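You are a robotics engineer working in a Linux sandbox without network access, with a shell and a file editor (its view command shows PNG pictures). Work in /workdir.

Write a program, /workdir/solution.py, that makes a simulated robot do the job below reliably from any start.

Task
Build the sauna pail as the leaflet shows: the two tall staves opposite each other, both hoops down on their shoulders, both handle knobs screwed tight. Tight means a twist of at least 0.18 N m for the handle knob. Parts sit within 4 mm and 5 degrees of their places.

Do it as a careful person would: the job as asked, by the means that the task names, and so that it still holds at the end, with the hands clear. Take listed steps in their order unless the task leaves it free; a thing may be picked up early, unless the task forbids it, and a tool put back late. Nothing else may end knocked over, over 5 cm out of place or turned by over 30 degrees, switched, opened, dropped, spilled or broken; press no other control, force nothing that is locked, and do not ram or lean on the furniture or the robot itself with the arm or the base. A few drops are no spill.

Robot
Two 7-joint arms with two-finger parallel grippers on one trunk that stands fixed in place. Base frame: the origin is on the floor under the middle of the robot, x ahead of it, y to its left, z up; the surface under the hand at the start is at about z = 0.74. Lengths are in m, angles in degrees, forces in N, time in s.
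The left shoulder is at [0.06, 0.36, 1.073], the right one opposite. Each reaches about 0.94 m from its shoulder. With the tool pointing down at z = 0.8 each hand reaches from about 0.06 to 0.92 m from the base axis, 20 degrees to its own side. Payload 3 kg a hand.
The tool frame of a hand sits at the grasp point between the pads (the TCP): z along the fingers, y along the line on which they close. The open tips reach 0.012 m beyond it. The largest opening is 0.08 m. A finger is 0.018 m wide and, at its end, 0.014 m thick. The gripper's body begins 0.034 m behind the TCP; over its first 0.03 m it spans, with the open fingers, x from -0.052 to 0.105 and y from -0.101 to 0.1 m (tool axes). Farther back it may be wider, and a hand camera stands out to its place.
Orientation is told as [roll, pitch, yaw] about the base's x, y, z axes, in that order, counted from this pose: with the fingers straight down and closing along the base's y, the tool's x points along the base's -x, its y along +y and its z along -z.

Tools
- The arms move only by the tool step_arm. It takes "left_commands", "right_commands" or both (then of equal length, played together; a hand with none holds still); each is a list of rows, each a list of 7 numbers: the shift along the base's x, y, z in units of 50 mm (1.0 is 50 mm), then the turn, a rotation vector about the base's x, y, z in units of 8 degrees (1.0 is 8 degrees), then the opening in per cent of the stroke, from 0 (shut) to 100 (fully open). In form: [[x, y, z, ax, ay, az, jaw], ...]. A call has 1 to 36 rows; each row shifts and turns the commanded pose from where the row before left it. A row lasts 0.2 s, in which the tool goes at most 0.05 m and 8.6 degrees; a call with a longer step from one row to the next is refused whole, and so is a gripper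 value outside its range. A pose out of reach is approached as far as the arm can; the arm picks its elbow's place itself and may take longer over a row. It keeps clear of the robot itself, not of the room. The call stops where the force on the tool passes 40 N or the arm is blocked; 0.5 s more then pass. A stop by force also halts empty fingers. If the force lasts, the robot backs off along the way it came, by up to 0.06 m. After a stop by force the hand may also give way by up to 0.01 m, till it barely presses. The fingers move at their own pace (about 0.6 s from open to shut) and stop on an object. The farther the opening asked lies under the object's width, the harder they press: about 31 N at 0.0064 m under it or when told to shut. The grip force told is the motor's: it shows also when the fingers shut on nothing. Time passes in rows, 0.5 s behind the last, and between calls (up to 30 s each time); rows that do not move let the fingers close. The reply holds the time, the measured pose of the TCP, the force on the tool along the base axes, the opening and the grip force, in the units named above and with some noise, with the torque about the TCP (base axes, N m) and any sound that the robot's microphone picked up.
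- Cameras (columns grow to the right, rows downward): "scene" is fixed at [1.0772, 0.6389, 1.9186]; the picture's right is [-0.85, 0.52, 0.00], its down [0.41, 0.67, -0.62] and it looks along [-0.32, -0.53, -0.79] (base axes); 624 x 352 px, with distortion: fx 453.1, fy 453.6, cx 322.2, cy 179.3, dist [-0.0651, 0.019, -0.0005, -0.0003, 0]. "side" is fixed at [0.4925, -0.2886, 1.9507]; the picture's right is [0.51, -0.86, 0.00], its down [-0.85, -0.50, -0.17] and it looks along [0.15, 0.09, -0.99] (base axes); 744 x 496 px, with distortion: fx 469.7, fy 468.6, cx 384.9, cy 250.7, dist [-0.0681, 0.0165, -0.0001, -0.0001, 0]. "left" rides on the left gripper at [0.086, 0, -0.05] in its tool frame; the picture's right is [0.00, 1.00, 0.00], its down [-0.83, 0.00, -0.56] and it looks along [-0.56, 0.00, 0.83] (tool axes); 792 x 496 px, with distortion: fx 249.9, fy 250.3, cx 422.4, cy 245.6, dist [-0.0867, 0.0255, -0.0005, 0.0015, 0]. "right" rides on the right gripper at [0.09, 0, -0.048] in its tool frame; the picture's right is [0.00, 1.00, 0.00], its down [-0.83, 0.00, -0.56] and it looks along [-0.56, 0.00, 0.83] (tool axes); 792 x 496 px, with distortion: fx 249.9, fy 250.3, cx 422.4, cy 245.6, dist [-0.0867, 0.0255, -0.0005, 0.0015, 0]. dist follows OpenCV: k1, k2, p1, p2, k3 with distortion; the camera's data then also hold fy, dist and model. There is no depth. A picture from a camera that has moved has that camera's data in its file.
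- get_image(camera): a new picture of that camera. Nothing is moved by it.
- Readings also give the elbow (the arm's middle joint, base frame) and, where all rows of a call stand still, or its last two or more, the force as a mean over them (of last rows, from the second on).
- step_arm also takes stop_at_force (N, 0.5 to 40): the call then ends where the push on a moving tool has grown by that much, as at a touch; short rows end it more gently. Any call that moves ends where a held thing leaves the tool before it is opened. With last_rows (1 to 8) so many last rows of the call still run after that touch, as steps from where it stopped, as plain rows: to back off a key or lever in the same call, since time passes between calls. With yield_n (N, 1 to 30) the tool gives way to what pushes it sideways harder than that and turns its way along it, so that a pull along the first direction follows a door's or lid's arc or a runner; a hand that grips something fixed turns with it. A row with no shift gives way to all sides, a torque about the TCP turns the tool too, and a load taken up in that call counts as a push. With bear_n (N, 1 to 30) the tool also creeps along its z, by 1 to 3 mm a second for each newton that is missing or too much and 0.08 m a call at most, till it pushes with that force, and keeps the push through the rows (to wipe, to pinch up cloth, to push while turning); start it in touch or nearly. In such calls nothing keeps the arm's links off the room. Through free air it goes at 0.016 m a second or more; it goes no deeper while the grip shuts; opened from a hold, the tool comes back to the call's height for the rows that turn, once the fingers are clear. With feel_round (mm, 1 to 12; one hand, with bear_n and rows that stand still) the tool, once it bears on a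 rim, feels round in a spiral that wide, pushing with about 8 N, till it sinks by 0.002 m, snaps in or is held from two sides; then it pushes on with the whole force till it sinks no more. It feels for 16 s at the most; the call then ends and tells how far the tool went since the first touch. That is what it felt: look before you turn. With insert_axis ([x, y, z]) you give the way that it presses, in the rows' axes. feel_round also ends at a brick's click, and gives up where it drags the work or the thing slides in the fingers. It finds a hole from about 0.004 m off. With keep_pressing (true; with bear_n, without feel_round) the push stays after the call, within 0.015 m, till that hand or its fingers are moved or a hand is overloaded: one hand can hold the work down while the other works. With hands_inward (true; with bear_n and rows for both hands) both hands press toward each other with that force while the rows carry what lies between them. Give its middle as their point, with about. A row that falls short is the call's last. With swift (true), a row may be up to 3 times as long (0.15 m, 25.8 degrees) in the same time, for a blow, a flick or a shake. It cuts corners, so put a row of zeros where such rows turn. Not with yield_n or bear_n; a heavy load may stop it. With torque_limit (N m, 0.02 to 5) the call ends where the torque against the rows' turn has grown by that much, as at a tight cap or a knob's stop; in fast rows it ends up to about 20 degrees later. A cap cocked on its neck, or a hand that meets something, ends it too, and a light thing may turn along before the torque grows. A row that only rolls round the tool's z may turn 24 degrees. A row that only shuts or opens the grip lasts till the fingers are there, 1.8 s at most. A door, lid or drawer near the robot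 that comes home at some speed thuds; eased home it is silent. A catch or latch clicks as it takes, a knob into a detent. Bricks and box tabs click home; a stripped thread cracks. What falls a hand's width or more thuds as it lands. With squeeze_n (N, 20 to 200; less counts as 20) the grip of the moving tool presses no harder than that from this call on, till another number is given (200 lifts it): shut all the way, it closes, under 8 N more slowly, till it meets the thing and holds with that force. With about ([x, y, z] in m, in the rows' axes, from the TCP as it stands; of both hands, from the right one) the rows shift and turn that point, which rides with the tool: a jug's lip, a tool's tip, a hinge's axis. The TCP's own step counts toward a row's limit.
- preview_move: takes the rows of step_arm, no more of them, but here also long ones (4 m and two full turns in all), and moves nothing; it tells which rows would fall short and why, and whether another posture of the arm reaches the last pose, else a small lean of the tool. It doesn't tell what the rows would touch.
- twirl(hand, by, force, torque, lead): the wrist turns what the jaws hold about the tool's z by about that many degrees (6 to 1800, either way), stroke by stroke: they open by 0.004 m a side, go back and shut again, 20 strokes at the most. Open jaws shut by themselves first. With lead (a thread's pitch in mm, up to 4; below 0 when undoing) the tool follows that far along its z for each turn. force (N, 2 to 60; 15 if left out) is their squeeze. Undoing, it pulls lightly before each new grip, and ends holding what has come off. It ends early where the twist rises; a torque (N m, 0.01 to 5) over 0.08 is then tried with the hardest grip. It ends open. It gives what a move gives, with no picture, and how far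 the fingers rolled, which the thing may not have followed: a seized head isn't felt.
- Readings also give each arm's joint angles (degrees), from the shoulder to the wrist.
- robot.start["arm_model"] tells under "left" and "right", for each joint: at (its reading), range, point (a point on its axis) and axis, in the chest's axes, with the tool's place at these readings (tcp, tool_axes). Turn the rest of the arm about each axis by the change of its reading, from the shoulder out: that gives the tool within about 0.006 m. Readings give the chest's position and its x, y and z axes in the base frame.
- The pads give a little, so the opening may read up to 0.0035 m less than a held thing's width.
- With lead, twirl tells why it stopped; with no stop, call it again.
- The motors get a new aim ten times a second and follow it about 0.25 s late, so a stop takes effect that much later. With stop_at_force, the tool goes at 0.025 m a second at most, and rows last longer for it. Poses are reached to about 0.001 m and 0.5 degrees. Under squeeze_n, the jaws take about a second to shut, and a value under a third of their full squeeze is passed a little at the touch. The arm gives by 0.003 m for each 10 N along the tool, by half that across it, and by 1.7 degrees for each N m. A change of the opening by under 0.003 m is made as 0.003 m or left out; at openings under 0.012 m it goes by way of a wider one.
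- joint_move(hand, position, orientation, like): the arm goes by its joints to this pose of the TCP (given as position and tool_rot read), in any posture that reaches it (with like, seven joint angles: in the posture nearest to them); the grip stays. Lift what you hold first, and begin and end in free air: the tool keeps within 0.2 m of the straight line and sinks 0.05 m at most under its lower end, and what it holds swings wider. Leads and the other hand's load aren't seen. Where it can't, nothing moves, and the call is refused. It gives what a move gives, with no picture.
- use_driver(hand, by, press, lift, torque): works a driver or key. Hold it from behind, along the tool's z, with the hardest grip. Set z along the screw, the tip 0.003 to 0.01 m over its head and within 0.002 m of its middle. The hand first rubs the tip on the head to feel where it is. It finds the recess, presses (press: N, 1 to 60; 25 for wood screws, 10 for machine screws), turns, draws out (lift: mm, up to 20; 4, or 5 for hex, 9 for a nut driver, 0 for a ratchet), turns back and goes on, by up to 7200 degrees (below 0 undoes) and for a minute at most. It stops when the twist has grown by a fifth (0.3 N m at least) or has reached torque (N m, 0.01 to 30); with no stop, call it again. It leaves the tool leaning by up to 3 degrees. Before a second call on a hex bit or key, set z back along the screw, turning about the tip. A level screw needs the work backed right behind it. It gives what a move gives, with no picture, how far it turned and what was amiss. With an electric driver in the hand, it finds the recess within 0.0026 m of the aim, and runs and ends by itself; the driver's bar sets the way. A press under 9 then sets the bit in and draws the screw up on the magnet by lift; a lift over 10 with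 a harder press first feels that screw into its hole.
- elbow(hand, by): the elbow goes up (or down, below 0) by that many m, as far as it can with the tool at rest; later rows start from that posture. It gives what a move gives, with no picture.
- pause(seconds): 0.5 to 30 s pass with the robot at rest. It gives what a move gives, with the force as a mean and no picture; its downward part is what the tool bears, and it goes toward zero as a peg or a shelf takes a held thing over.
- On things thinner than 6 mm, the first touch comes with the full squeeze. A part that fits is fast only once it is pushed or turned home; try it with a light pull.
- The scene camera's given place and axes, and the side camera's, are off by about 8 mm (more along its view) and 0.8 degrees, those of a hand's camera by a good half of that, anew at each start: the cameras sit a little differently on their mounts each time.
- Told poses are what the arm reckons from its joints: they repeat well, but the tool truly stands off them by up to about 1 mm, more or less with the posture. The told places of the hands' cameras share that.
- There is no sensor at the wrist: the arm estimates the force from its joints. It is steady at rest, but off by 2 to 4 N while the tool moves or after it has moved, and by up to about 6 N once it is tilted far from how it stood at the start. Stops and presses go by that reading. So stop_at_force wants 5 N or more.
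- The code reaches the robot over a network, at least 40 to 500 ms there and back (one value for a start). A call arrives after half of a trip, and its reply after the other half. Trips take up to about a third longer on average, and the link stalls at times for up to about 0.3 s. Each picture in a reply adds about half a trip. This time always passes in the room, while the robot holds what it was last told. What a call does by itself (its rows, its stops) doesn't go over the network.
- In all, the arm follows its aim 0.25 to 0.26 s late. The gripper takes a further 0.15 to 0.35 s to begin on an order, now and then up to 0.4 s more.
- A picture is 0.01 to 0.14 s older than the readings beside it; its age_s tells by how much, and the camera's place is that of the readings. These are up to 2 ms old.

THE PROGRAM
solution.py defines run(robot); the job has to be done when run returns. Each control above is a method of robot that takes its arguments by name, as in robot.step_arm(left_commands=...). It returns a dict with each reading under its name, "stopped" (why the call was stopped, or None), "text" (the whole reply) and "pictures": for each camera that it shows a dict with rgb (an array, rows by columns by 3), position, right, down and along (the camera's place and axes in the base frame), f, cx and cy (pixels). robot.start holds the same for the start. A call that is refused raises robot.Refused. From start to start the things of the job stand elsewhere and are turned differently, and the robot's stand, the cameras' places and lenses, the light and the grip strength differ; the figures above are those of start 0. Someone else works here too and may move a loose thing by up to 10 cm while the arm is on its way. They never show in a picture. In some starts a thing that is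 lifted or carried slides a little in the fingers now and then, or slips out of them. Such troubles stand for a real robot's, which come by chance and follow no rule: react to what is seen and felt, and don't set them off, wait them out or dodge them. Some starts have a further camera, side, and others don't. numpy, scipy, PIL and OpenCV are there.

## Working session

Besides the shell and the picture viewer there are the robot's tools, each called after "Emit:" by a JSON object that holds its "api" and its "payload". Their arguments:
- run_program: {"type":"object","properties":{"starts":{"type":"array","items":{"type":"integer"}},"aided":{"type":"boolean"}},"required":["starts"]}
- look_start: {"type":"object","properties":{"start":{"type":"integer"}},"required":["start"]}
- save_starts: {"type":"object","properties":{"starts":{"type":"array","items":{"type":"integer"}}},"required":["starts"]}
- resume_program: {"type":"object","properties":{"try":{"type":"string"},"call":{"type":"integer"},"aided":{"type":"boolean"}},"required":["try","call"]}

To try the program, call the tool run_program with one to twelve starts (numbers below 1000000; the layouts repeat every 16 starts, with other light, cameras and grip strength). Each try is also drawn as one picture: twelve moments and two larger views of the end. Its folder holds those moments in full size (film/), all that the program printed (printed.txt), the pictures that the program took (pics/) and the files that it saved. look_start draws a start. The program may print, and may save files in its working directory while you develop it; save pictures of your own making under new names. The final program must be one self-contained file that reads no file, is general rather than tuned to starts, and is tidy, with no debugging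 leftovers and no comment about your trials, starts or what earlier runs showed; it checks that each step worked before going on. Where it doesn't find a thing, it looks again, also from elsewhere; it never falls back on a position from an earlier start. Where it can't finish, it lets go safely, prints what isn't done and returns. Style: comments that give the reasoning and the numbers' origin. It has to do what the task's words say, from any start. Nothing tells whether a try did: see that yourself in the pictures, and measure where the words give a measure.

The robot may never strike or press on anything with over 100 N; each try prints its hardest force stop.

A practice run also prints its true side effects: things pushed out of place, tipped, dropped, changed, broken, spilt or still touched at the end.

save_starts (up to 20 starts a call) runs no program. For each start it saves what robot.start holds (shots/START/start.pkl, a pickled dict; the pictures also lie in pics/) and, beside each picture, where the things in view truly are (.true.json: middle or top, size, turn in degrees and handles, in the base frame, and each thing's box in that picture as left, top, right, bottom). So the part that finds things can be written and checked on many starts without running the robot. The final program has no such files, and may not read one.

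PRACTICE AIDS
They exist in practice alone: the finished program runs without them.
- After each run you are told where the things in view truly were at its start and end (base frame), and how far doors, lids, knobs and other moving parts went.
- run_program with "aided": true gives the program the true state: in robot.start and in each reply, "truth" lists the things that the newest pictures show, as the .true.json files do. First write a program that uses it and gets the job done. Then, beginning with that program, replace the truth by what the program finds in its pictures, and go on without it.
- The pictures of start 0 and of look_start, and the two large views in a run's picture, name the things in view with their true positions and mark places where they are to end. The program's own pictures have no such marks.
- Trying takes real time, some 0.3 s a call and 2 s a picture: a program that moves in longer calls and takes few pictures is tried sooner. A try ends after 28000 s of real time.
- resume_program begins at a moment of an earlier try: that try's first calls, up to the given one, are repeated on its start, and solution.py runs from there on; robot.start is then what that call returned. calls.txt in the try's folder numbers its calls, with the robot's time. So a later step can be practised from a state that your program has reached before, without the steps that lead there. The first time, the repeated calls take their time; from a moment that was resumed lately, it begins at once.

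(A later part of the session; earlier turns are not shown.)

View /workdir/runs/030_start19/film.png

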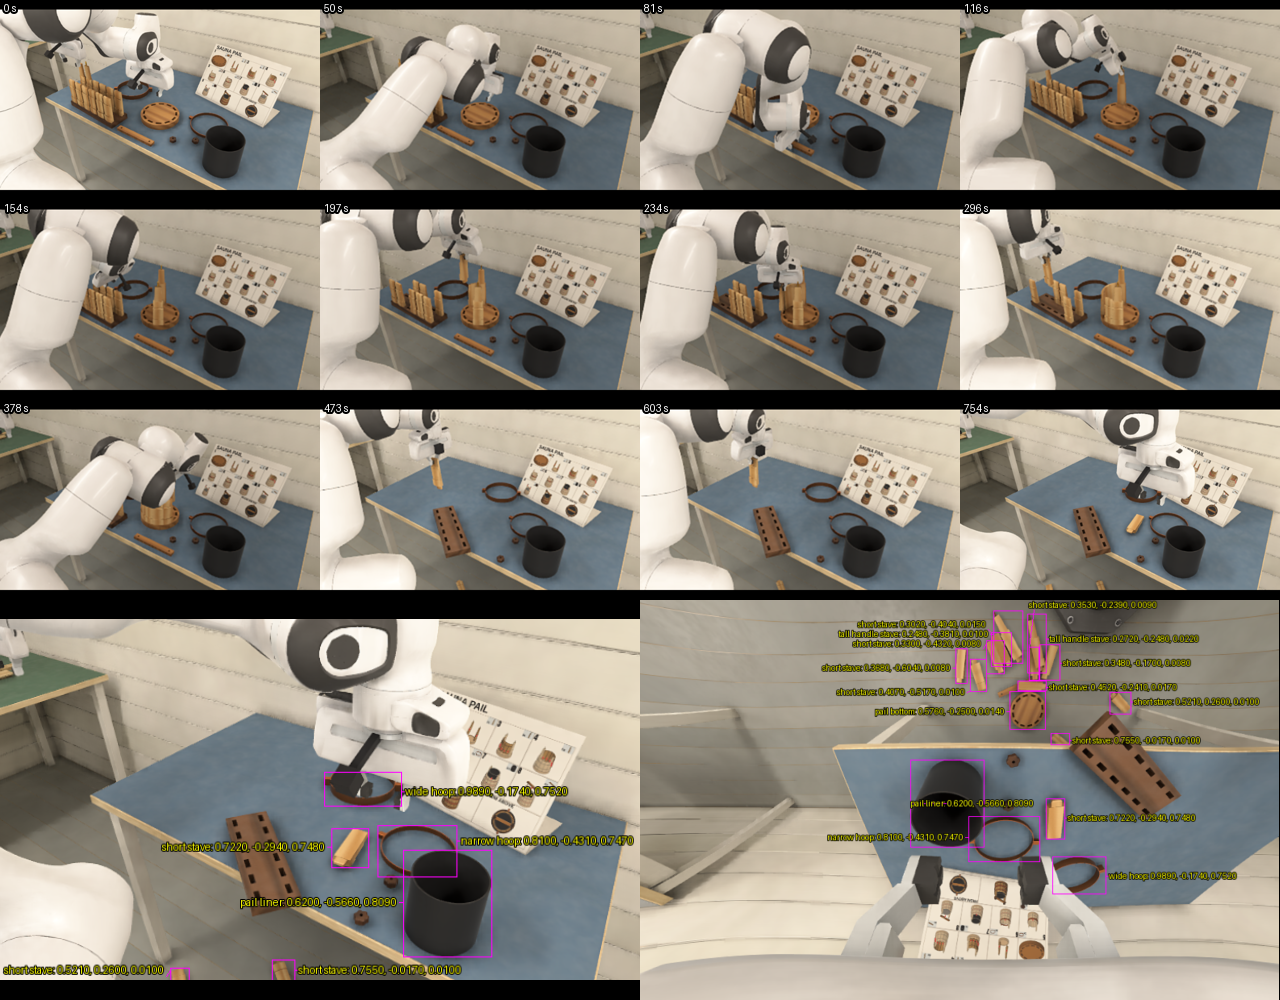

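```bash
cd /workdir && ls dev/src && wc -l dev/src/* && cat dev/src/10_geometry.py dev/src/20_kit.py
```

```text
10_geometry.py
20_kit.py
30_vision.py
40_arm.py
50_bench.py
60_job.py
90_run.py
  236 dev/src/10_geometry.py
   89 dev/src/20_kit.py
  270 dev/src/30_vision.py
  160 dev/src/40_arm.py
  342 dev/src/50_bench.py
  539 dev/src/60_job.py
   12 dev/src/90_run.py
 1648 total
import itertools
from collections import namedtuple
from contextlib import suppress

import cv2
import numpy as np
from scipy.spatial import ConvexHull
from scipy.spatial.transform import Rotation

# ------------------------------------------------------------------ frames
# Poses are 4 x 4 matrices in the base frame, lengths in m, angles in degrees.

TOLERANCE, TURN_TOLERANCE = 0.004, 5.0  # the task's
UP = np.array([0.0, 0.0, 1.0])
FINGERS_DOWN = np.diag([-1.0, 1.0, -1.0, 1.0])  # the tool's axes at zero roll, pitch and yaw


def frame(position=(0, 0, 0), yaw=0.0, pitch=0.0, roll=0.0):
    pose = np.eye(4)
    pose[:3, :3] = Rotation.from_euler("xyz", [roll, pitch, yaw], degrees=True).as_matrix()
    pose[:3, 3] = position
    return pose


def tool(position, yaw=0.0, lean=0.0, roll=0.0):
    """A tool pose. It leans about the closing line; below 0 the camera's side is the low one."""
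    return frame(position, yaw, lean, roll) @ FINGERS_DOWN


def tool_angles(pose):
    """Yaw, lean and roll, as tool() takes them."""
    return Rotation.from_matrix((pose @ FINGERS_DOWN)[:3, :3]).as_euler("xyz", degrees=True)[::-1]


def inverse(pose):
    back = np.eye(4)
    back[:3, :3] = pose[:3, :3].T
    back[:3, 3] = -pose[:3, :3].T @ pose[:3, 3]
    return back


def carry(pose, points):
    return np.asarray(points, float) @ pose[:3, :3].T + pose[:3, 3]


def shifted(pose, by):
    pose = pose.copy()
    pose[:3, 3] += by
    return pose


def placed(pose, position):
    return shifted(pose, position - pose[:3, 3])


def twist(step):
    """The pose of a small step: a shift in m, then a rotation vector in radians."""
    pose = np.eye(4)
    pose[:3, :3] = Rotation.from_rotvec(step[3:]).as_matrix()
    pose[:3, 3] = step[:3]
    return pose


def unit(vectors):
    return vectors / (np.linalg.norm(vectors, axis=-1, keepdims=True) + 1e-12)


def heading(angle):
    return np.array([np.cos(np.radians(angle)), np.sin(np.radians(angle)), 0.0])


def bearing(vector):
    return np.degrees(np.arctan2(vector[1], vector[0]))


def wrap(angle, period=360.0):
    return (angle + period / 2) % period - period / 2


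def yaw_of(pose):
    return bearing(pose[:3, 0])


def tilt_of(pose):
    return np.degrees(np.arccos(np.clip(pose[2, 2], -1, 1)))


def apart(a, b):
    """Distance and angle between two poses."""
    turn = Rotation.from_matrix(a[:3, :3] @ b[:3, :3].T).magnitude()
    return np.linalg.norm(a[:3, 3] - b[:3, 3]), np.degrees(turn)


# ------------------------------------------------------------------ solids
# One model of each thing serves both to find it in pictures and to keep clear of it.

def prism(outline, low, high):
    return [(x, y, z) for x, y in outline for z in (low, high)]


def box(xs, ys, zs):
    return list(itertools.product(xs, ys, zs))


def circle(radius, count=48, x=0.0, y=0.0):
    return [(x + radius * c, y + radius * s) for c, s, _ in map(heading, np.arange(count) * 360 / count)]


class Shape:
    """A union of convex solids, each given by its corners. Holes are (anticlockwise outline,
    height) on a face that looks up; only their rims are modelled."""

    def __init__(self, solids, holes=(), spacing=0.004):
        self.solids = [np.array(corners, float) for corners in solids]
        planes, edges = [], []
        for corners in self.solids:
            hull = ConvexHull(corners)
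            _, first = np.unique(np.round(hull.equations, 5) + 0.0, axis=0, return_index=True)
            planes.append(hull.equations[first])
            for face, others in enumerate(hull.neighbors):
                for k, other in enumerate(others):
                    sides = hull.equations[[face, other], :3]
                    if face < other and sides[0] @ sides[1] < 0.9999:
                        edges.append((*corners[np.delete(hull.simplices[face], k)], *sides, False))
        for outline, z in holes:
            rim = np.c_[outline, np.full(len(outline), z)]
            for a, b in zip(rim, np.roll(rim, -1, axis=0)):
                edges.append((a, b, UP, unit(np.cross(UP, b - a)), True))
        samples = []
        for a, b, one, two, hole in edges:
            count = max(1, round(np.linalg.norm(b - a) / spacing))
            samples += [np.r_[a + (b - a) * (k + 0.5) / count, unit(b - a), one, two, hole]
                        for k in range(count)]
        samples = np.array(samples)
        self.points, self.tangents, self.one, self.two = (samples[:, k:k + 3] for k in (0, 3, 6, 9))
        self.hole = samples[:, 12] > 0
        self.planes = np.vstack(planes).astype(np.float32)
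        self.starts = np.cumsum([0] + [len(p) for p in planes[:-1]])
        self.corners = np.vstack(self.solids)
        self.low, self.high = self.corners.min(axis=0), self.corners.max(axis=0)
        self.box = np.array(box(*zip(self.low, self.high)))
        dense = np.vstack([self.corners, self.points])
        self.skin = dense[np.unique(np.round(dense / 0.004), axis=0, return_index=True)[1]]

    def distance(self, points):
        """How far each point lies outside; a lower bound, and exact in front of a face."""
        beyond = points.astype(np.float32) @ self.planes[:, :3].T + self.planes[:, 3]
        return np.maximum.reduceat(beyond, self.starts, axis=1).min(axis=1)

    def nearest(self, points, within):
        points = points[((points > self.low - within) & (points < self.high + within)).all(axis=1)]
        return min(within, float(self.distance(points).min())) if len(points) else within

    def first_hit(self, origin, rays):
        """The multiple of each ray at which it meets the shape; infinite where it passes by."""
        hits = np.full(len(rays), np.inf)
        ends = (np.array([self.low, self.high]) - origin)[:, None] / np.where(rays == 0, 1e-9, rays)
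        near = ends.min(axis=0).max(axis=1) <= ends.max(axis=0).min(axis=1)
        rate = (rays[near] @ self.planes[:, :3].T).astype(np.float32)
        rate[rate == 0] = 1e-9
        at = -(self.planes[:, :3] @ origin + self.planes[:, 3]).astype(np.float32) / rate
        enter = np.maximum.reduceat(np.where(rate < 0, at, -np.inf), self.starts, axis=1)
        leave = np.minimum.reduceat(np.where(rate > 0, at, np.inf), self.starts, axis=1)
        hits[near] = np.where((enter < leave) & (enter > 0), enter, np.inf).min(axis=1)
        return hits


class Place:
    """A pose that counts from a parent, if it has one: a thing to sit in or on, or a hand."""

    def __init__(self, local, parent=None):
        self.local, self.parent = local, parent

    @property
    def pose(self):
        return self.local if self.parent is None else self.parent.pose @ self.local

    @pose.setter
    def pose(self, pose):
        local = pose.copy() if self.parent is None else inverse(self.parent.pose) @ pose
        local[:3, :3] = Rotation.from_matrix(local[:3, :3]).as_matrix()  # or rounding errors would build up
        self.local = local

    @property
    def position(self):
        return self.pose[:3, 3]


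class Thing(Place):
    def __init__(self, name, shape, local, parent=None):
        super().__init__(local, parent)
        self.name, self.shape = name, shape

    @property
    def place(self):
        return Place(self.local, self.parent)

    @place.setter
    def place(self, place):
        self.local, self.parent = place.local, place.parent

    def excess(self, seat):
        """How far its highest-standing corner is over where it would be on the seat."""
        return (carry(self.pose, self.shape.corners) - carry(seat.pose, self.shape.corners))[:, 2].max()

    def rests_on(self, seat):
        shift, turn = apart(self.pose, seat.pose)
        return max(shift, self.excess(seat)) < TOLERANCE and turn < TURN_TOLERANCE


class Room:
    """Some things as they stand now, to try many poses against."""

    def __init__(self, things):
        self.things = list(things)
        self.poses = [thing.pose for thing in self.things]
        boxes = np.array([carry(p, t.shape.box) for t, p in zip(self.things, self.poses)]).reshape(-1, 8, 3)
        self.low, self.high = boxes.min(axis=1), boxes.max(axis=1)

    def gaps(self, bodies, within=0.03):
        """For each thing, the free space to the nearest of the (shape, pose) pairs, up to `within`."""
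        gaps = np.full(len(self.things), within)
        for shape, pose in bodies:
            corners = carry(pose, shape.corners)
            near = (self.low - within < corners.max(axis=0)) & (self.high + within > corners.min(axis=0))
            for k in np.flatnonzero(near.all(axis=1)):
                other, between = self.things[k].shape, inverse(self.poses[k]) @ pose
                gaps[k] = min(gaps[k], other.nearest(carry(between, shape.skin), within),
                              shape.nearest(carry(inverse(between), other.skin), within))
        return gaps

    def first_hit(self, origin, rays):
        hits = np.full(len(rays), np.inf)
        for thing, pose in zip(self.things, self.poses):
            hits = np.minimum(hits, thing.shape.first_hit(carry(inverse(pose), origin), rays @ pose[:3, :3]))
        return hits


# ------------------------------------------------------------------ the kit
# The parts' own dimensions, measured on close pictures of them; good to about 0.5 mm.

TABLE = 0.74
TABLE_TOP = np.array([(0.52, -0.85), (1.1, 0.45)])  # its near right and far left corner
BOTTOM_HEIGHT = 0.028
SLOT_RADIUS = 0.0795  # of the twelve slots, and so of the tenons, studs and the bar's holes
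TENON = 0.020
SHOULDERS, STAVE_HEIGHT, NECK_HEIGHT, STUD_HEIGHT = (0.0305, 0.0905), 0.125, 0.195, 0.218  # above the tenon
RACK_HEIGHT, RACK_ROWS, RACK_PITCH = 0.027, 0.066, 0.053
LINER_RADIUS, LINER_HEIGHT = 0.071, 0.139
BAR_HEIGHT, KNOB_HEIGHT = 0.014, 0.020


def on_table(pose):
    return frame((*pose[:2, 3], TABLE), yaw_of(pose))


def stave_shape(tall):
    """The origin is where the tenon meets the body; x points out of the pail."""

    def section(radius, z):
        # A twelfth of the ring, less 0.6 mm a side, flat on the inside.
        half = 15 - np.degrees(0.0006 / radius)
        arc = [radius * heading(a) + [-SLOT_RADIUS, 0, z] for a in np.linspace(-half, half, 5)]
        return arc + box([-0.0054], (-0.0194, 0.0194), [z])

    def step(radius, low, high, chamfer):
        return section(radius, low) + section(radius, high - 1.8 * chamfer) + section(radius - chamfer, high)

    tenon = box((-0.0046, 0.0046), (-0.0127, 0.0127), (0.001, 0.0034 - TENON)) + box((-0.003, 0.003), (-0.011, 0.011), [-TENON])
    body = [step(0.0945, 0, SHOULDERS[0], 0.001), step(0.0902, 0.028, SHOULDERS[1], 0.001), step(0.0862, 0.088, STAVE_HEIGHT, 0.0032)]
    return Shape([tenon] + body + NECK.solids * tall)


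def tube(radius, wall, height, count):
    outer, inner = circle(radius, count), circle(radius - wall, count)
    return [prism([outer[k - 1], outer[k], inner[k - 1], inner[k]], 0, height) for k in range(count)]


def hoop_shape(radius, height):
    """The two ears lie along x."""
    ears = [box((s * (radius - 0.001), s * (radius + 0.018)), (-0.0068, 0.0068), (0, height)) for s in (-1, 1)]
    return Shape(tube(radius, 0.002, height, 48) + ears, spacing=0.006)


def knob_shape():
    """Three pairs of lobes, one of them along x, on a brass collar."""
    solids = [prism(circle(0.009, 16), 0, 0.0065)]
    for axis in (0, 60, 120):
        solids.append([0.009 * heading(axis + end) + radius * heading(axis + end + a) + z * UP
                       for end in (0, 180) for a in range(-75, 76, 30)
                       for radius, z in ((0.0062, 0.0062), (0.0062, 0.0181), (0.0043, KNOB_HEIGHT))])
    return Shape(solids, [(circle(0.0034, 16), KNOB_HEIGHT)])


SLOTS = [frame(SLOT_RADIUS * heading(30 * k) + BOTTOM_HEIGHT * UP, 30 * k) for k in range(12)]
RACK_SLOTS = [frame((row * RACK_ROWS, (k - 2.5) * RACK_PITCH, RACK_HEIGHT)) for row in (0.5, -0.5) for k in range(6)]
SLOT_OUTLINE = [(0.0049, -0.0134, 0), (0.0049, 0.0134, 0), (-0.0049, 0.0134, 0), (-0.0049, -0.0134, 0)]

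NECK = Shape([box((-0.0054, 0.0046), (-0.0166, 0.0166), [0.119]) + box((-0.0054, 0.0046), (-0.0126, 0.0126), [NECK_HEIGHT]),
              prism(circle(0.003, 10), NECK_HEIGHT - 0.001, STUD_HEIGHT - 0.001) + prism(circle(0.0022, 10), NECK_HEIGHT, STUD_HEIGHT)])
SHORT, TALL = stave_shape(False), stave_shape(True)
BOTTOM = Shape([prism(circle(0.095, 72), 0, BOTTOM_HEIGHT)],
               [(carry(slot, SLOT_OUTLINE)[:, :2], BOTTOM_HEIGHT) for slot in SLOTS])
RACK = Shape([box((-0.0513, 0.0513), (-0.1588, 0.1588), (0, RACK_HEIGHT))],
             [(carry(slot, SLOT_OUTLINE)[:, :2], RACK_HEIGHT) for slot in RACK_SLOTS], spacing=0.006)
WIDE_HOOP, NARROW_HOOP = hoop_shape(0.093, 0.024), hoop_shape(0.089, 0.014)
LINER = Shape(tube(LINER_RADIUS, 0.003, LINER_HEIGHT, 36) + [prism(circle(0.069, 12), 0, 0.003)], spacing=0.008)
BAR = Shape([box((-0.097, 0.097), (-0.013, 0.013), (0, BAR_HEIGHT))],
            [(circle(0.0041, 16, x), BAR_HEIGHT) for x in (-SLOT_RADIUS, SLOT_RADIUS)])
KNOB = knob_shape()

# The hand in its tool frame, after the robot's description and the hands' pictures of each other.
HAND = Shape([box((-0.020, 0.020), (-0.102, 0.102), [-0.035]) + box((-0.032, 0.032), (-0.102, 0.102), (-0.085, -0.1)),
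              box((-0.053, -0.02), (-0.018, 0.018), (-0.047, -0.085)),  # plug
              box([0.025], (-0.008, 0.008), (-0.08, -0.1)) + box([0.085], (-0.008, 0.008), (-0.062, -0.082)),  # stalk
              [(x, y, z) for x, z in ((0.074, -0.062), (0.096, -0.044), (0.112, -0.066), (0.09, -0.085))
               for y in (-0.013, 0.013)],  # camera
              prism(circle(0.045, 12), -0.1, -0.155),  # flange
              prism(circle(0.03, 8, -0.048, -0.048) + circle(0.04, 8), -0.108, -0.14)], spacing=0.006)
# One finger, with its pad's face at y = 0.
FINGER = Shape([box((-0.009, 0.009), (0, 0.009), [0.0115]) + box((-0.009, 0.009), (0, 0.014), (0.004, -0.011)),
                box((-0.009, 0.009), (0.007, 0.015), [-0.002]) + box((-0.0105, 0.0105), (0.002, 0.028), [-0.036])])
# Round the wrist's centre: x points to the flange, or to the elbow; y is the axis of joint 6.
WRIST = Shape([box((-0.05, 0.135), (-0.055, 0.055), (-0.056, 0.082))], spacing=0.02)
FOREARM = Shape([box((-0.055, 0.38), (-0.06, 0.13), (-0.055, 0.055))], spacing=0.02)
```

```bash
cd /workdir && cat dev/src/40_arm.py
```

```text
# ------------------------------------------------------------------ the arms

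class Trouble(Exception):
    """A step did not go as it should."""


Posture = namedtuple("Posture", "last_joint swivel stretch elbow bodies")
# Lengths of a row, which lasts 0.2 s. The arm stops 0.25 s late and gives 3 mm for each 10 N,
# so at the NEAR pace even a rigid thing met by surprise takes less than 100 N.
FREE, NEAR, FINE = 0.04, 0.014, 0.005
ROW_TURN = 8.0
STROKE = 0.08
EMPTY = 0.001  # an opening of half the thinnest wall


class Arm:
    def __init__(self, robot, name):
        self.robot, self.name = robot, name
        self.held = self.lost = self.grip = None
        self.grasp = None  # the held thing's pose in the tool frame, as it was taken or as it last slid
        self.in_sight = False  # whether the last picture agreed with that
        self.source = self.target = None  # the held thing's places: where it was, where it is to go
        self.opening = STROKE
        self.calibrated = False
        self.mount = np.eye(4)  # how the camera truly sits, counted from its told place
        self.read(robot.start)
        self.camera = inverse(self.pose) @ camera_pose(robot.start["pictures"][name])

        model = robot.start["arm_model"][name]
        chest = frame(robot.start["chest position"])
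        chest[:3, :3] = np.transpose(robot.start["chest axes"])
        points, axes = np.array(model["point"]), np.array(model["axis"])
        tool_axes = np.array(model["tool_axes"])
        shoulder, elbow, wrist = points[[0, 3, 4]]
        self.shoulder = carry(chest, shoulder)
        self.upper_arm, self.forearm = np.linalg.norm(elbow - shoulder), np.linalg.norm(wrist - elbow)
        self.crook = np.arccos(abs(axes[4] @ unit(elbow - wrist)))  # the elbow lies off the forearm's axis
        # Where the wrist's centre lies in the tool frame, for each value of the last joint.
        self.sense = np.sign(axes[6] @ tool_axes[2])
        self.last_joint = np.arange(model["range"][6][0] + 5, model["range"][6][1] - 4, 2.0)
        turns = np.outer(-self.sense * (self.last_joint - model["at"][6]), UP)
        self.wrists = Rotation.from_rotvec(turns, degrees=True).apply(tool_axes @ (wrist - model["tcp"]))

    def read(self, reply):
        roll, pitch, yaw = reply[self.name + "_tool_rot"]
        self.pose = tool(reply[self.name + "_position"], yaw, pitch, roll)
        self.width = reply[self.name + "_gripper_width"]
        self.twist = reply[self.name + "_moment"][2]
        self.joints = reply[self.name + "_joint angles"]
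        self.elbow = np.array(reply[self.name + "_elbow"])
        return reply

    @property
    def position(self):
        return self.pose[:3, 3]

    def posture(self, pose, last_joint=None):
        """How the arm would stand for this tool pose with the elbow as high as it can be, or None.
        Where either end of the last joint's range would do, it keeps to the one nearer the given value."""
        back = -pose[:3, 2]
        wrist = carry(pose, self.wrists)
        inward = unit((self.wrists * (1, 1, 0)) @ pose[:3, :3].T)
        stretch = np.linalg.norm(self.shoulder - wrist, axis=1)
        home = unit(self.shoulder - wrist)
        corner = np.arccos(np.clip((stretch ** 2 + self.forearm ** 2 - self.upper_arm ** 2)
                                   / (2 * stretch * self.forearm), -1, 1))
        # The forearm's axis lies on a cone round the line to the shoulder, and square to joint 6.
        a, b = (home * inward).sum(axis=1), home @ back
        meet = np.cos(corner + self.crook) / np.hypot(a, b)
        rise = np.arctan2(b, a) + np.arccos(np.clip(meet, -1, 1))
        axis = np.cos(rise)[:, None] * inward + np.sin(rise)[:, None] * back
        bulge, top = (unit(v - (v * home).sum(axis=1)[:, None] * home) for v in (axis, UP))
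        swivel = np.degrees(np.arccos(np.clip((bulge * top).sum(axis=1), -1, 1)))
        # 7 mm short of the straight arm; joint 6 ends at a rise of -89 and 123 degrees.
        valid = (stretch < self.upper_arm + self.forearm - 0.007) & (meet < 0.995) & (rise > -1.4) & (rise < 2.0)
        valid &= swivel < 60
        if not valid.any():
            return None
        detour = 0 if last_joint is None else 0.2 * np.abs(self.last_joint - last_joint)
        k = np.argmin(np.where(valid, swivel + detour, np.inf))
        hinge = np.cross(back, -inward[k])
        links = []
        for shape, x in ((WRIST, -inward[k]), (FOREARM, axis[k])):
            link = frame(wrist[k])
            link[:3, :3] = np.array([x, hinge, np.cross(x, hinge)]).T
            links.append((shape, link))
        elbow = wrist[k] + self.forearm * (np.cos(corner[k]) * home[k] + np.sin(corner[k]) * bulge[k])
        return Posture(self.last_joint[k], swivel[k], stretch[k], elbow, links)

    @staticmethod
    def hand_bodies(pose, opening):
        return [(HAND, pose)] + [(FINGER, pose @ frame(yaw=side) @ frame((0, opening / 2, 0))) for side in (0, 180)]

    def line(self, start, end, last_joint, pace, turn=ROW_TURN):
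        """Poses along a straight line, turning the way round that the last joint has room for."""
        first, change = tool_angles(start), wrap(tool_angles(end) - tool_angles(start))
        posture = self.posture(end, last_joint)
        if posture is not None:
            change[0] += 360 * round((self.sense * (last_joint - posture.last_joint) - change[0]) / 360)
        shift = end[:3, 3] - start[:3, 3]
        count = int(max(np.linalg.norm(shift) / pace, np.linalg.norm(change) / turn)) + 1
        # It sets off and arrives gently, since the arm lags behind its aim and would cut corners.
        steps = np.array([0.3, 0.7] + [1] * max(0, count - 2) + [0.7, 0.3] if count > 1 else [0.5, 0.5])
        poses = [tool(start[:3, 3] + shift * s, *(first + change * s)) for s in np.cumsum(steps) / steps.sum()]
        return poses, last_joint if posture is None else posture.last_joint

    def rows(self, legs):
        """Rows for step_arm through (pose, pace) pairs."""
        rows, pose, last_joint = [], self.pose, self.joints[6]
        jaw = 100 * self.opening / STROKE
        for end, pace in legs:
            if np.allclose(end, pose, atol=1e-4):
                continue
            poses, last_joint = self.line(pose, end, last_joint, pace)
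            for after in poses:
                turn = Rotation.from_matrix(after[:3, :3] @ pose[:3, :3].T).as_rotvec(degrees=True)
                rows.append([*map(float, (after[:3, 3] - pose[:3, 3]) / 0.05), *map(float, turn / 8), jaw])
                pose = after
        return rows

    def step(self, rows, **options):
        """Plays the rows and tells why they stopped short, if they did."""
        for k in range(0, len(rows), 36):
            reply = self.read(self.robot.step_arm(**{self.name + "_commands": rows[k:k + 36]}, **options))
            if self.held is not None and (self.width < EMPTY or "left the tool" in str(reply["stopped"])):
                self.lose()
            if reply["stopped"]:
                return reply["stopped"]
        return None

    def lose(self):
        self.lost, self.held = self.held, None
        self.lost.place = Place(on_table(self.lost.pose))
        raise Trouble(f"the {self.lost.name} is not in the fingers")

    def still(self, count):
        return [[0] * 6 + [100 * self.opening / STROKE]] * count

    def go(self, *legs, rest=0):
        """A move through free air."""
        stopped = self.step(self.rows(legs) + self.still(rest))
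        if stopped:
            raise Trouble(f"the {self.name} arm was stopped: {stopped}")
        if apart(self.pose, legs[-1][0])[0] > 0.008:
            raise Trouble(f"the {self.name} arm fell short")

    def touch(self, *poses, force=8):
        """A slow move that ends early on contact: as a rule at twice the force reading's error."""
        self.step(self.rows([(pose, FINE) for pose in poses]), stop_at_force=force)

    def set_opening(self, opening):
        self.opening = opening
        self.step(self.still(2))

    def look(self):
        picture = self.robot.get_image(camera=self.name)["pictures"][self.name]
        self.pose = camera_pose(picture) @ inverse(self.camera)  # the newest reading of the tool
        return View(picture, self)
```

```bash
cd /workdir && cat dev/src/50_bench.py
```

```text
# ------------------------------------------------------------------ the bench
# What is known of the things, and the skills that all steps share: travel, look, pick and place.

Grip = namedtuple("Grip", "pose width opening cost")  # the pose is the tool's, in the thing's frame
# Shares of matched outline. The staves' play costs a group of parts some of its share; a single
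# thing needs more, since a bar that is shifted along itself still matches with its long edges.
SURE, CERTAIN = 0.65, 0.78
FEW = 15  # samples: with fewer in sight, a picture tells nothing of a thing
CLEAR = 0.016  # kept round the hand and its load on the way
SNUG = 0.003  # the least gap between the hand and what it works beside
CEILING = 1.25
# Flat pads fix a held thing but for sliding along them and turning about the closing line.
# A tall stave that has slid down to its round stud can turn about that as well.
IN_HAND = spread((1, 2, 1), (0.7, 1, 0.3))
SLID = spread((5, 2, 5), (0.7, 8, 0.3))
BY_THE_STUD = spread((5, 2, 5), (2, 8, 5))
LEANING = spread((0.3, 0.3, 0.5), (0.6, 0.6, 0.7))  # a tenon's play in its slot
STUCK = spread((3, 3, 5), (5, 5, 5))
SETTLED = spread((0.5, 0.5, 0.5), (0.05, 0.05, 0.2))
# Aims (x, y, yaw) for a part that catches: the same once more, then about one clearance to each side.
NUDGES = [(0, 0, 0), (0, 0, 0), (0.0012, 0, 0.7), (-0.0012, 0, -0.7), (0, 0.0012, -0.7), (0, -0.0012, 0.7)]
OVERVIEW = [(0.6, -0.45, 0), (0.7, -0.2, -70), (0.6, 0.05, 10), (0.7, -0.2, 100)]  # x, y, yaw: they cover the table
# What a thing is made of, the yaws for the rough search, and the turns that only the edges tell apart.
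HALF_TURN = range(0, 180, 4)
APPEARANCE = {BOTTOM: (WARM, [0], (0, -10, 10, -20, -30)), RACK: (WARM, HALF_TURN, (0, 180)), LINER: (BLACK, [0], [0]),
              WIDE_HOOP: (WARM, HALF_TURN, [0]), NARROW_HOOP: (WARM, HALF_TURN, [0]), BAR: (WARM, HALF_TURN, [0]),
              KNOB: (WARM, [0], (0, 20, 40))}


class Bench:
    def __init__(self, robot):
        self.robot = robot
        self.left, self.right = Arm(robot, "left"), Arm(robot, "right")
        self.things = []
        self.top = None  # the cells of GRID that are bare table but for the things

    def group(self, thing):
        return [thing] + [t for t in self.things if t.parent is thing]

    def room(self, without=()):
        return Room(t for t in self.things if t not in without)

    # -------------------------------------------------------------- keeping clear

    @staticmethod
    def gaps(arm, pose, opening, room, load=None):
        """Free space from the arm and its load to each thing and, last, to the table; None out of reach."""
        posture = arm.posture(pose)
        if posture is None:
            return None
        bodies = arm.hand_bodies(pose, opening) + posture.bodies
        if load is not None:
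            bodies.append((load.shape, pose @ load.local))
        return np.r_[room.gaps(bodies), min(carry(p, s.corners)[:, 2].min() for s, p in bodies) - TABLE]

    def column(self, arm, pose, opening, room, rise):
        """As gaps, for the hand coming straight down to a pose from `rise` above it, and what
        that posture costs: a swivelled elbow, an arm near its full stretch."""
        gaps = []
        for height in np.linspace(rise, 0, 2 + int(rise / 0.06)):
            gaps.append(self.gaps(arm, shifted(pose, height * UP), opening, room))
            if gaps[-1] is None:
                return None, np.inf
        postures = [arm.posture(shifted(pose, height * UP)) for height in (0, rise)]
        if max(p.stretch for p in postures) > arm.upper_arm + arm.forearm - 0.01:  # leaves 3 mm for corrections
            return None, np.inf
        return np.min(gaps, axis=0), max((p.swivel / 30) ** 2 + max(0, p.stretch - 0.69) / 0.02 for p in postures)

    def effort(self, arm, pose, grip, room, rise=0.05):
        """What it costs to have the hand at this grip on a thing at that pose; infinite if it can't be."""
        gaps, cost = self.column(arm, pose @ grip.pose, grip.opening, room, rise)
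        if gaps is None or gaps[:-1].min() < SNUG or gaps[-1] < 0.0005:
            return np.inf
        return cost + grip.cost + SNUG / gaps[:-1].min()

    def route(self, arm, goal):
        """Legs to a tool pose: straight up, across, straight down; the shortest way that is clear."""
        room, opening = self.room([arm.held]), arm.width if arm.held else max(arm.width, arm.opening)
        ends = [arm.pose, goal]

        def clear(pose):
            # Close to its ends the way is taken slowly, and may pass nearer.
            gaps = self.gaps(arm, pose, opening, room, arm.held)
            along = min(np.linalg.norm(pose[:2, 3] - p[:2, 3]) for p in ends)
            return gaps is not None and gaps.min() >= min(CLEAR, 0.006 + along / 4)

        def raised(pose, z):
            while z > pose[2, 3] and arm.posture(shifted(pose, (z - pose[2, 3]) * UP)) is None:
                z -= 0.005
            return shifted(pose, max(0, z - pose[2, 3]) * UP)

        def passable(poses):
            path, last_joint = [], arm.joints[6]
            for a, b in zip(poses, poses[1:]):
                line, last_joint = arm.line(a, b, last_joint, 0.02, 10)
                path += line
            return all(clear(pose) for first in (3, 1, 0, 2) for pose in path[first::4])

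        # A way may bend once, at any stage of the hand's turn. It costs the rows that it takes.
        ways, bends = [], [np.zeros(3)] + [size * heading(a) for a in range(0, 360, 45) for size in (0.07, 0.14)]
        turning = [arm.pose] + arm.line(arm.pose, goal, arm.joints[6], np.inf)[0]
        for z in np.arange(min(p[2, 3] for p in ends), CEILING, 0.015):
            start, end = (raised(p, z) for p in ends)
            if clear(start) and clear(end):
                a, b, turn = start[:3, 3], end[:3, 3], len(turning) - 1
                climb = (a[2] + b[2]) / NEAR
                ways.append((climb + np.hypot(np.linalg.norm(b - a) / FREE, turn), [start, end]))
                for middle, bend, done in itertools.product((a, (a + b) / 2, b), bends, {0, turn // 2, turn}):
                    via = middle + bend
                    cost = np.hypot(np.linalg.norm(via - a) / FREE, done) + np.hypot(np.linalg.norm(b - via) / FREE, turn - done)
                    ways.append((climb + cost + 3, [start, placed(turning[done], via), end]))
                # A long turn may need a detour to where the arm reaches with the hand any way round.
                via = (a + b) / 2 - arm.shoulder
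                via = arm.shoulder + 0.5 * unit(via * (1, 1, 0)) + via * UP
                cost = (np.linalg.norm(via - a) + np.linalg.norm(via - b)) / FREE + turn
                ways.append((climb + cost + 6, [start] + [placed(turning[done], via) for done in (0, turn // 2, turn)] + [end]))
        for _, poses in sorted(ways, key=lambda way: way[0]):
            if clear(poses[1]) and passable(poses):
                return [(poses[0], NEAR)] + [(pose, FREE) for pose in poses[1:]] + [(goal, NEAR)]
        raise Trouble(f"no clear way for the {arm.name} arm")

    def travel(self, arm, goal):
        arm.go(*self.route(arm, goal), rest=1)
        # The arm swivels its elbow down to get round its joints' limits, and leaves it there.
        posture = arm.posture(arm.pose)
        if posture is not None and arm.elbow[2] < posture.elbow[2] - 0.015:
            arm.read(self.robot.elbow(hand=arm.name, by=float(posture.elbow[2] - arm.elbow[2])))

    def park(self, arm):
        """Off to the arm's own side, short of the table and above everything on it."""
        pose = tool((0.45, np.copysign(0.5, arm.shoulder[1]), 1.12))
        if apart(arm.pose, pose)[0] > 0.02:
            self.travel(arm, pose)

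    # -------------------------------------------------------------- looking

    def shown(self, thing, views):
        """Whether the pictures show the thing, and what rests on it, at its present pose."""
        group = self.group(thing)
        share, count = match(group, views, self.things)
        return count >= FEW and share >= (SURE if thing.parent or len(group) > 1 else CERTAIN)

    def track(self, thing, views, freedom=STANDING, reach=0.004, start=None):
        """Corrects the thing's pose, if the pictures show it near where it is thought to be. The fit
        sets out from what is known without it, level on the table, so that errors don't add up."""
        before = thing.pose
        thing.pose = on_table(before) if start is None else start
        fit(thing, views, self.things, freedom, reach)
        if self.shown(thing, views):
            return True
        thing.pose = before
        return False

    def search(self, thing, views, freedom=STANDING):
        """Looks all over the table for a thing, in whatever turn."""
        before, group = thing.pose, self.group(thing)
        others = [t for t in self.things if t not in group]
        material, yaws, turns = APPEARANCE[thing.shape]
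        best = SURE if len(group) > 1 else CERTAIN, None
        for pose in candidates(group, views, material, yaws, others):
            for turn in turns:
                thing.pose = frame(pose[:3, 3], turn) @ frame(-pose[:3, 3]) @ pose
                fit(thing, views, others + group, freedom, reach=0.008)
                share, count = match(group, views, others + group)
                if count >= FEW and share > best[0] and Room(others).gaps([(thing.shape, thing.pose)]).min(initial=1) > -0.003:
                    best = share, thing.pose
        thing.pose = before if best[1] is None else best[1]
        return best[1] is not None

    def viewpoint(self, arm, target, yaw, lean, height):
        """A tool pose over the target, or as near to that as the arm can safely get."""
        inward = unit((arm.shoulder - target) * (1, 1, 0))
        for rise, back in sorted(itertools.product(np.arange(0, 0.25, 0.05), repeat=2), key=sum):
            pose = tool(target + back * inward + (height + rise) * UP, yaw, lean)
            gaps, cost = self.column(arm, pose, STROKE, self.room([arm.held]), 0.05)
            if cost < 1 and gaps.min() >= 0.025:
                return pose
        return None

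    def views_of(self, arm, target, angles, height, back=0.0):
        """Pictures with the hand at each (yaw, lean), over the target or `back` from it on the camera's side."""
        views = []
        for yaw, lean in angles:
            pose = self.viewpoint(arm, target - back * heading(yaw), yaw, lean, height)
            if pose is not None:
                self.travel(arm, pose)
                views.append(arm.look())
        return views

    def confirm(self, arm, thing, views):
        """Makes sure of a thing's place before the hand comes nearer. If someone has moved it, it
        is sought, and the step has to be planned anew."""
        if not self.track(thing, views):
            if not self.search(thing, views):
                self.seek(arm, thing)
            raise Trouble(f"the {thing.name} is not where it was")

    def seek(self, arm, thing):
        """Looks for a thing from high over its last place, and then over the whole table."""
        views = []
        for x, y, yaw in [(*thing.position[:2], 0), (*thing.position[:2], 90), *OVERVIEW]:
            views += self.views_of(arm, np.array([x, y, TABLE]), [(yaw, 0)], 0.3)
            if views and self.search(thing, views):
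                return True
        return False

    def sits(self, thing, seat, views):
        """Whether the pictures show the thing on that seat, or stuck on its way down to it. It is
        put where they show it, or else on the seat."""
        thing.place = seat
        self.track(seat.parent, views)
        best = CERTAIN, None
        for rise in np.arange(0, 0.07, 0.008):
            thing.pose = shifted(seat.pose, rise * UP)
            fit(thing, views, self.things, STUCK if rise else LEANING, 0.008 if rise else 0.003)
            share, count = match([thing], views, self.things)
            say('sits', thing.name, round(rise, 3), f'{share:.2f} n={count:.0f}', delta(seat.pose, thing.pose))
            if count >= FEW and share >= SURE and thing.rests_on(seat):
                thing.place = seat
                return True
            if count >= FEW and share > best[0]:
                best = share, thing.place
        thing.place = best[1] or seat
        return best[1] is not None

    def follow(self, arm, views):
        """Corrects the pose of the held thing in the fingers."""
        thing, pivot = arm.held, tool(arm.position, tool_angles(arm.pose)[0])

        def trial(slide, swing, freedom, reach):
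            thing.pose = pivot @ frame((0, 0, slide), pitch=swing) @ inverse(pivot) @ arm.pose @ arm.grasp
            fit(thing, views, self.things, freedom, reach, pivot)
            return (*match([thing], views, self.things), thing.local)

        before = thing.local
        share, count, local = trial(0, 0, IN_HAND, 0.004)
        if count >= FEW and share < CERTAIN:
            # It may have slid down the pads, as far as a stud is long, or swung about the closing line.
            freedom = BY_THE_STUD if arm.width < arm.grip.width - 0.003 else SLID
            slid = max((trial(slide, swing, freedom, 0.008) for slide in np.arange(0, 0.04, 0.009) for swing in (0, -7, 7, -15, 15)),
                       key=lambda result: result[0] * min(result[1], count))
            if slid[0] * min(slid[1] / count, 1) > max(SURE, share + 0.15):
                share, count, arm.grasp = slid
                local = arm.grasp
        arm.in_sight = count < FEW or share >= SURE  # the pail hides what goes down beside it
        thing.local = local if count >= FEW and share >= SURE else before

    # -------------------------------------------------------------- handling

    def pick(self, arm, thing, grip, target, lift=0.05):
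        """Hovers over the thing, looks once more, takes it, lifts it clear and sees how it hangs."""
        top = carry(thing.pose, thing.shape.corners)[:, 2].max()
        rise = max(0.0, top - (thing.pose @ grip.pose)[2, 3]) + 0.035  # the fingertips stay 20 mm over it
        arm.opening = grip.opening
        self.travel(arm, shifted(thing.pose @ grip.pose, rise * UP))
        self.confirm(arm, thing.parent or thing, [arm.look()])
        pose = thing.pose @ grip.pose
        arm.go((shifted(pose, rise * UP), NEAR), (pose, 0.01))
        arm.set_opening(0.0)
        arm.held, arm.grip, arm.grasp, arm.source, arm.target = thing, grip, inverse(grip.pose), thing.place, target
        thing.place = Place(arm.grasp, arm)
        if arm.width < EMPTY or abs(arm.width - grip.width) > 0.003:
            arm.lose()
        arm.go((shifted(pose, lift * UP), NEAR), rest=1)
        self.watch(arm, target)

    def release(self, arm, place):
        arm.held.place, arm.held = place, None
        arm.set_opening(arm.grip.opening)

    @staticmethod
    def holding(arm, seat, offset=(0, 0, 0), yaw=0):
        """The tool pose that puts the held thing at that offset from a seat."""
        return seat.pose @ frame(offset, yaw) @ inverse(arm.held.local)

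    def suits(self, arm, seat):
        """Whether the thing can be seated as it now sits in the fingers. A knob has to lie on the wrist's axis."""
        grip = arm.grip._replace(pose=inverse(arm.grasp))
        slide, swing = apart(grip.pose, arm.grip.pose)
        if slide < 0.002 and swing < 2:
            return arm.in_sight
        return arm.in_sight and arm.held.shape is not KNOB and self.effort(arm, seat.pose, grip, self.room([arm.held])) < np.inf

    def watch(self, arm, seat):
        """Looks at the held thing on its way to a seat, and gives the picture."""
        view = arm.look()
        self.follow(arm, [view])
        if seat is not arm.source and not self.suits(arm, seat):
            raise Trouble(f"the {arm.held.name} has slid in the fingers")
        return view

    def lower(self, arm, seat, stops, surveyed=False):
        """Brings the held thing down onto a seat and lets go. It looks at each stop, which is an
        offset from the seat, and then goes exactly over the next one before it sinks. A thing
        that catches may just tilt in the fingers, unfelt, so the picture has to show it down.
        It shows the thing and the seat together, so that most errors of the camera cancel."""
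        thing, base = arm.held, seat.parent

        def look():
            views = [self.watch(arm, seat)]
            if not surveyed:
                self.track(base, views, SETTLED, reach=0.002, start=base.pose)

        self.travel(arm, self.holding(arm, seat, stops[0]))
        views = [self.watch(arm, seat)]
        if not surveyed:
            self.confirm(arm, base, views)
        for here, there in zip(stops, stops[1:] + [(0, 0, -0.003)]):
            for x, y, yaw in NUDGES:
                above, below = (self.holding(arm, seat, (there[0] + x, there[1] + y, z), yaw) for z in (here[2], there[2]))
                arm.touch(above, below)
                if thing.shape in (SHORT, TALL) and 0.002 < thing.excess(seat) < TENON - 0.0025:
                    arm.touch(below, force=20)  # the tenon has entered, but binds
                look()
                say('excess', thing.name, round(1e3 * thing.excess(seat), 1), 'of', round(1e3 * there[2]), delta(seat.pose, thing.pose))
                if thing.excess(seat) < max(there[2] + 0.005, TOLERANCE):
                    break
                back = max(0.002, self.holding(arm, seat, here)[2, 3] - arm.position[2])
                arm.go((shifted(arm.pose, back * UP), FINE), rest=1)
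                look()
            else:
                raise Trouble(f"the {thing.name} is caught")
        self.release(arm, seat)

    def put_down(self, arm, place):
        """Sets the held thing on the table."""
        self.travel(arm, self.holding(arm, place, (0, 0, 0.03)))
        self.follow(arm, [arm.look()])
        arm.touch(self.holding(arm, place, (0, 0, -0.002)))
        self.release(arm, place)

    def free_places(self, thing, turns=(0,), pitch=0.025, despite=()):
        """Poses for a thing between the others on the table, those nearest to its own first."""
        room, here = self.room([*self.group(thing), *despite]), on_table(thing.pose)
        shifts = pitch * np.arange(-16, 17)
        for x, y, turn in sorted(itertools.product(shifts, shifts, turns), key=lambda p: np.linalg.norm((p[0], p[1], p[2] / 900))):
            pose = frame(here[:3, 3] + (x, y, 0), yaw_of(here) + turn)
            cells = (carry(pose, thing.shape.skin)[None, :, :2] - GRID[0, 0]) / CELL
            if sample(self.top, cells[..., ::-1]).all() and room.gaps([(thing.shape, pose)]).min() > 0.012:
                yield pose
```

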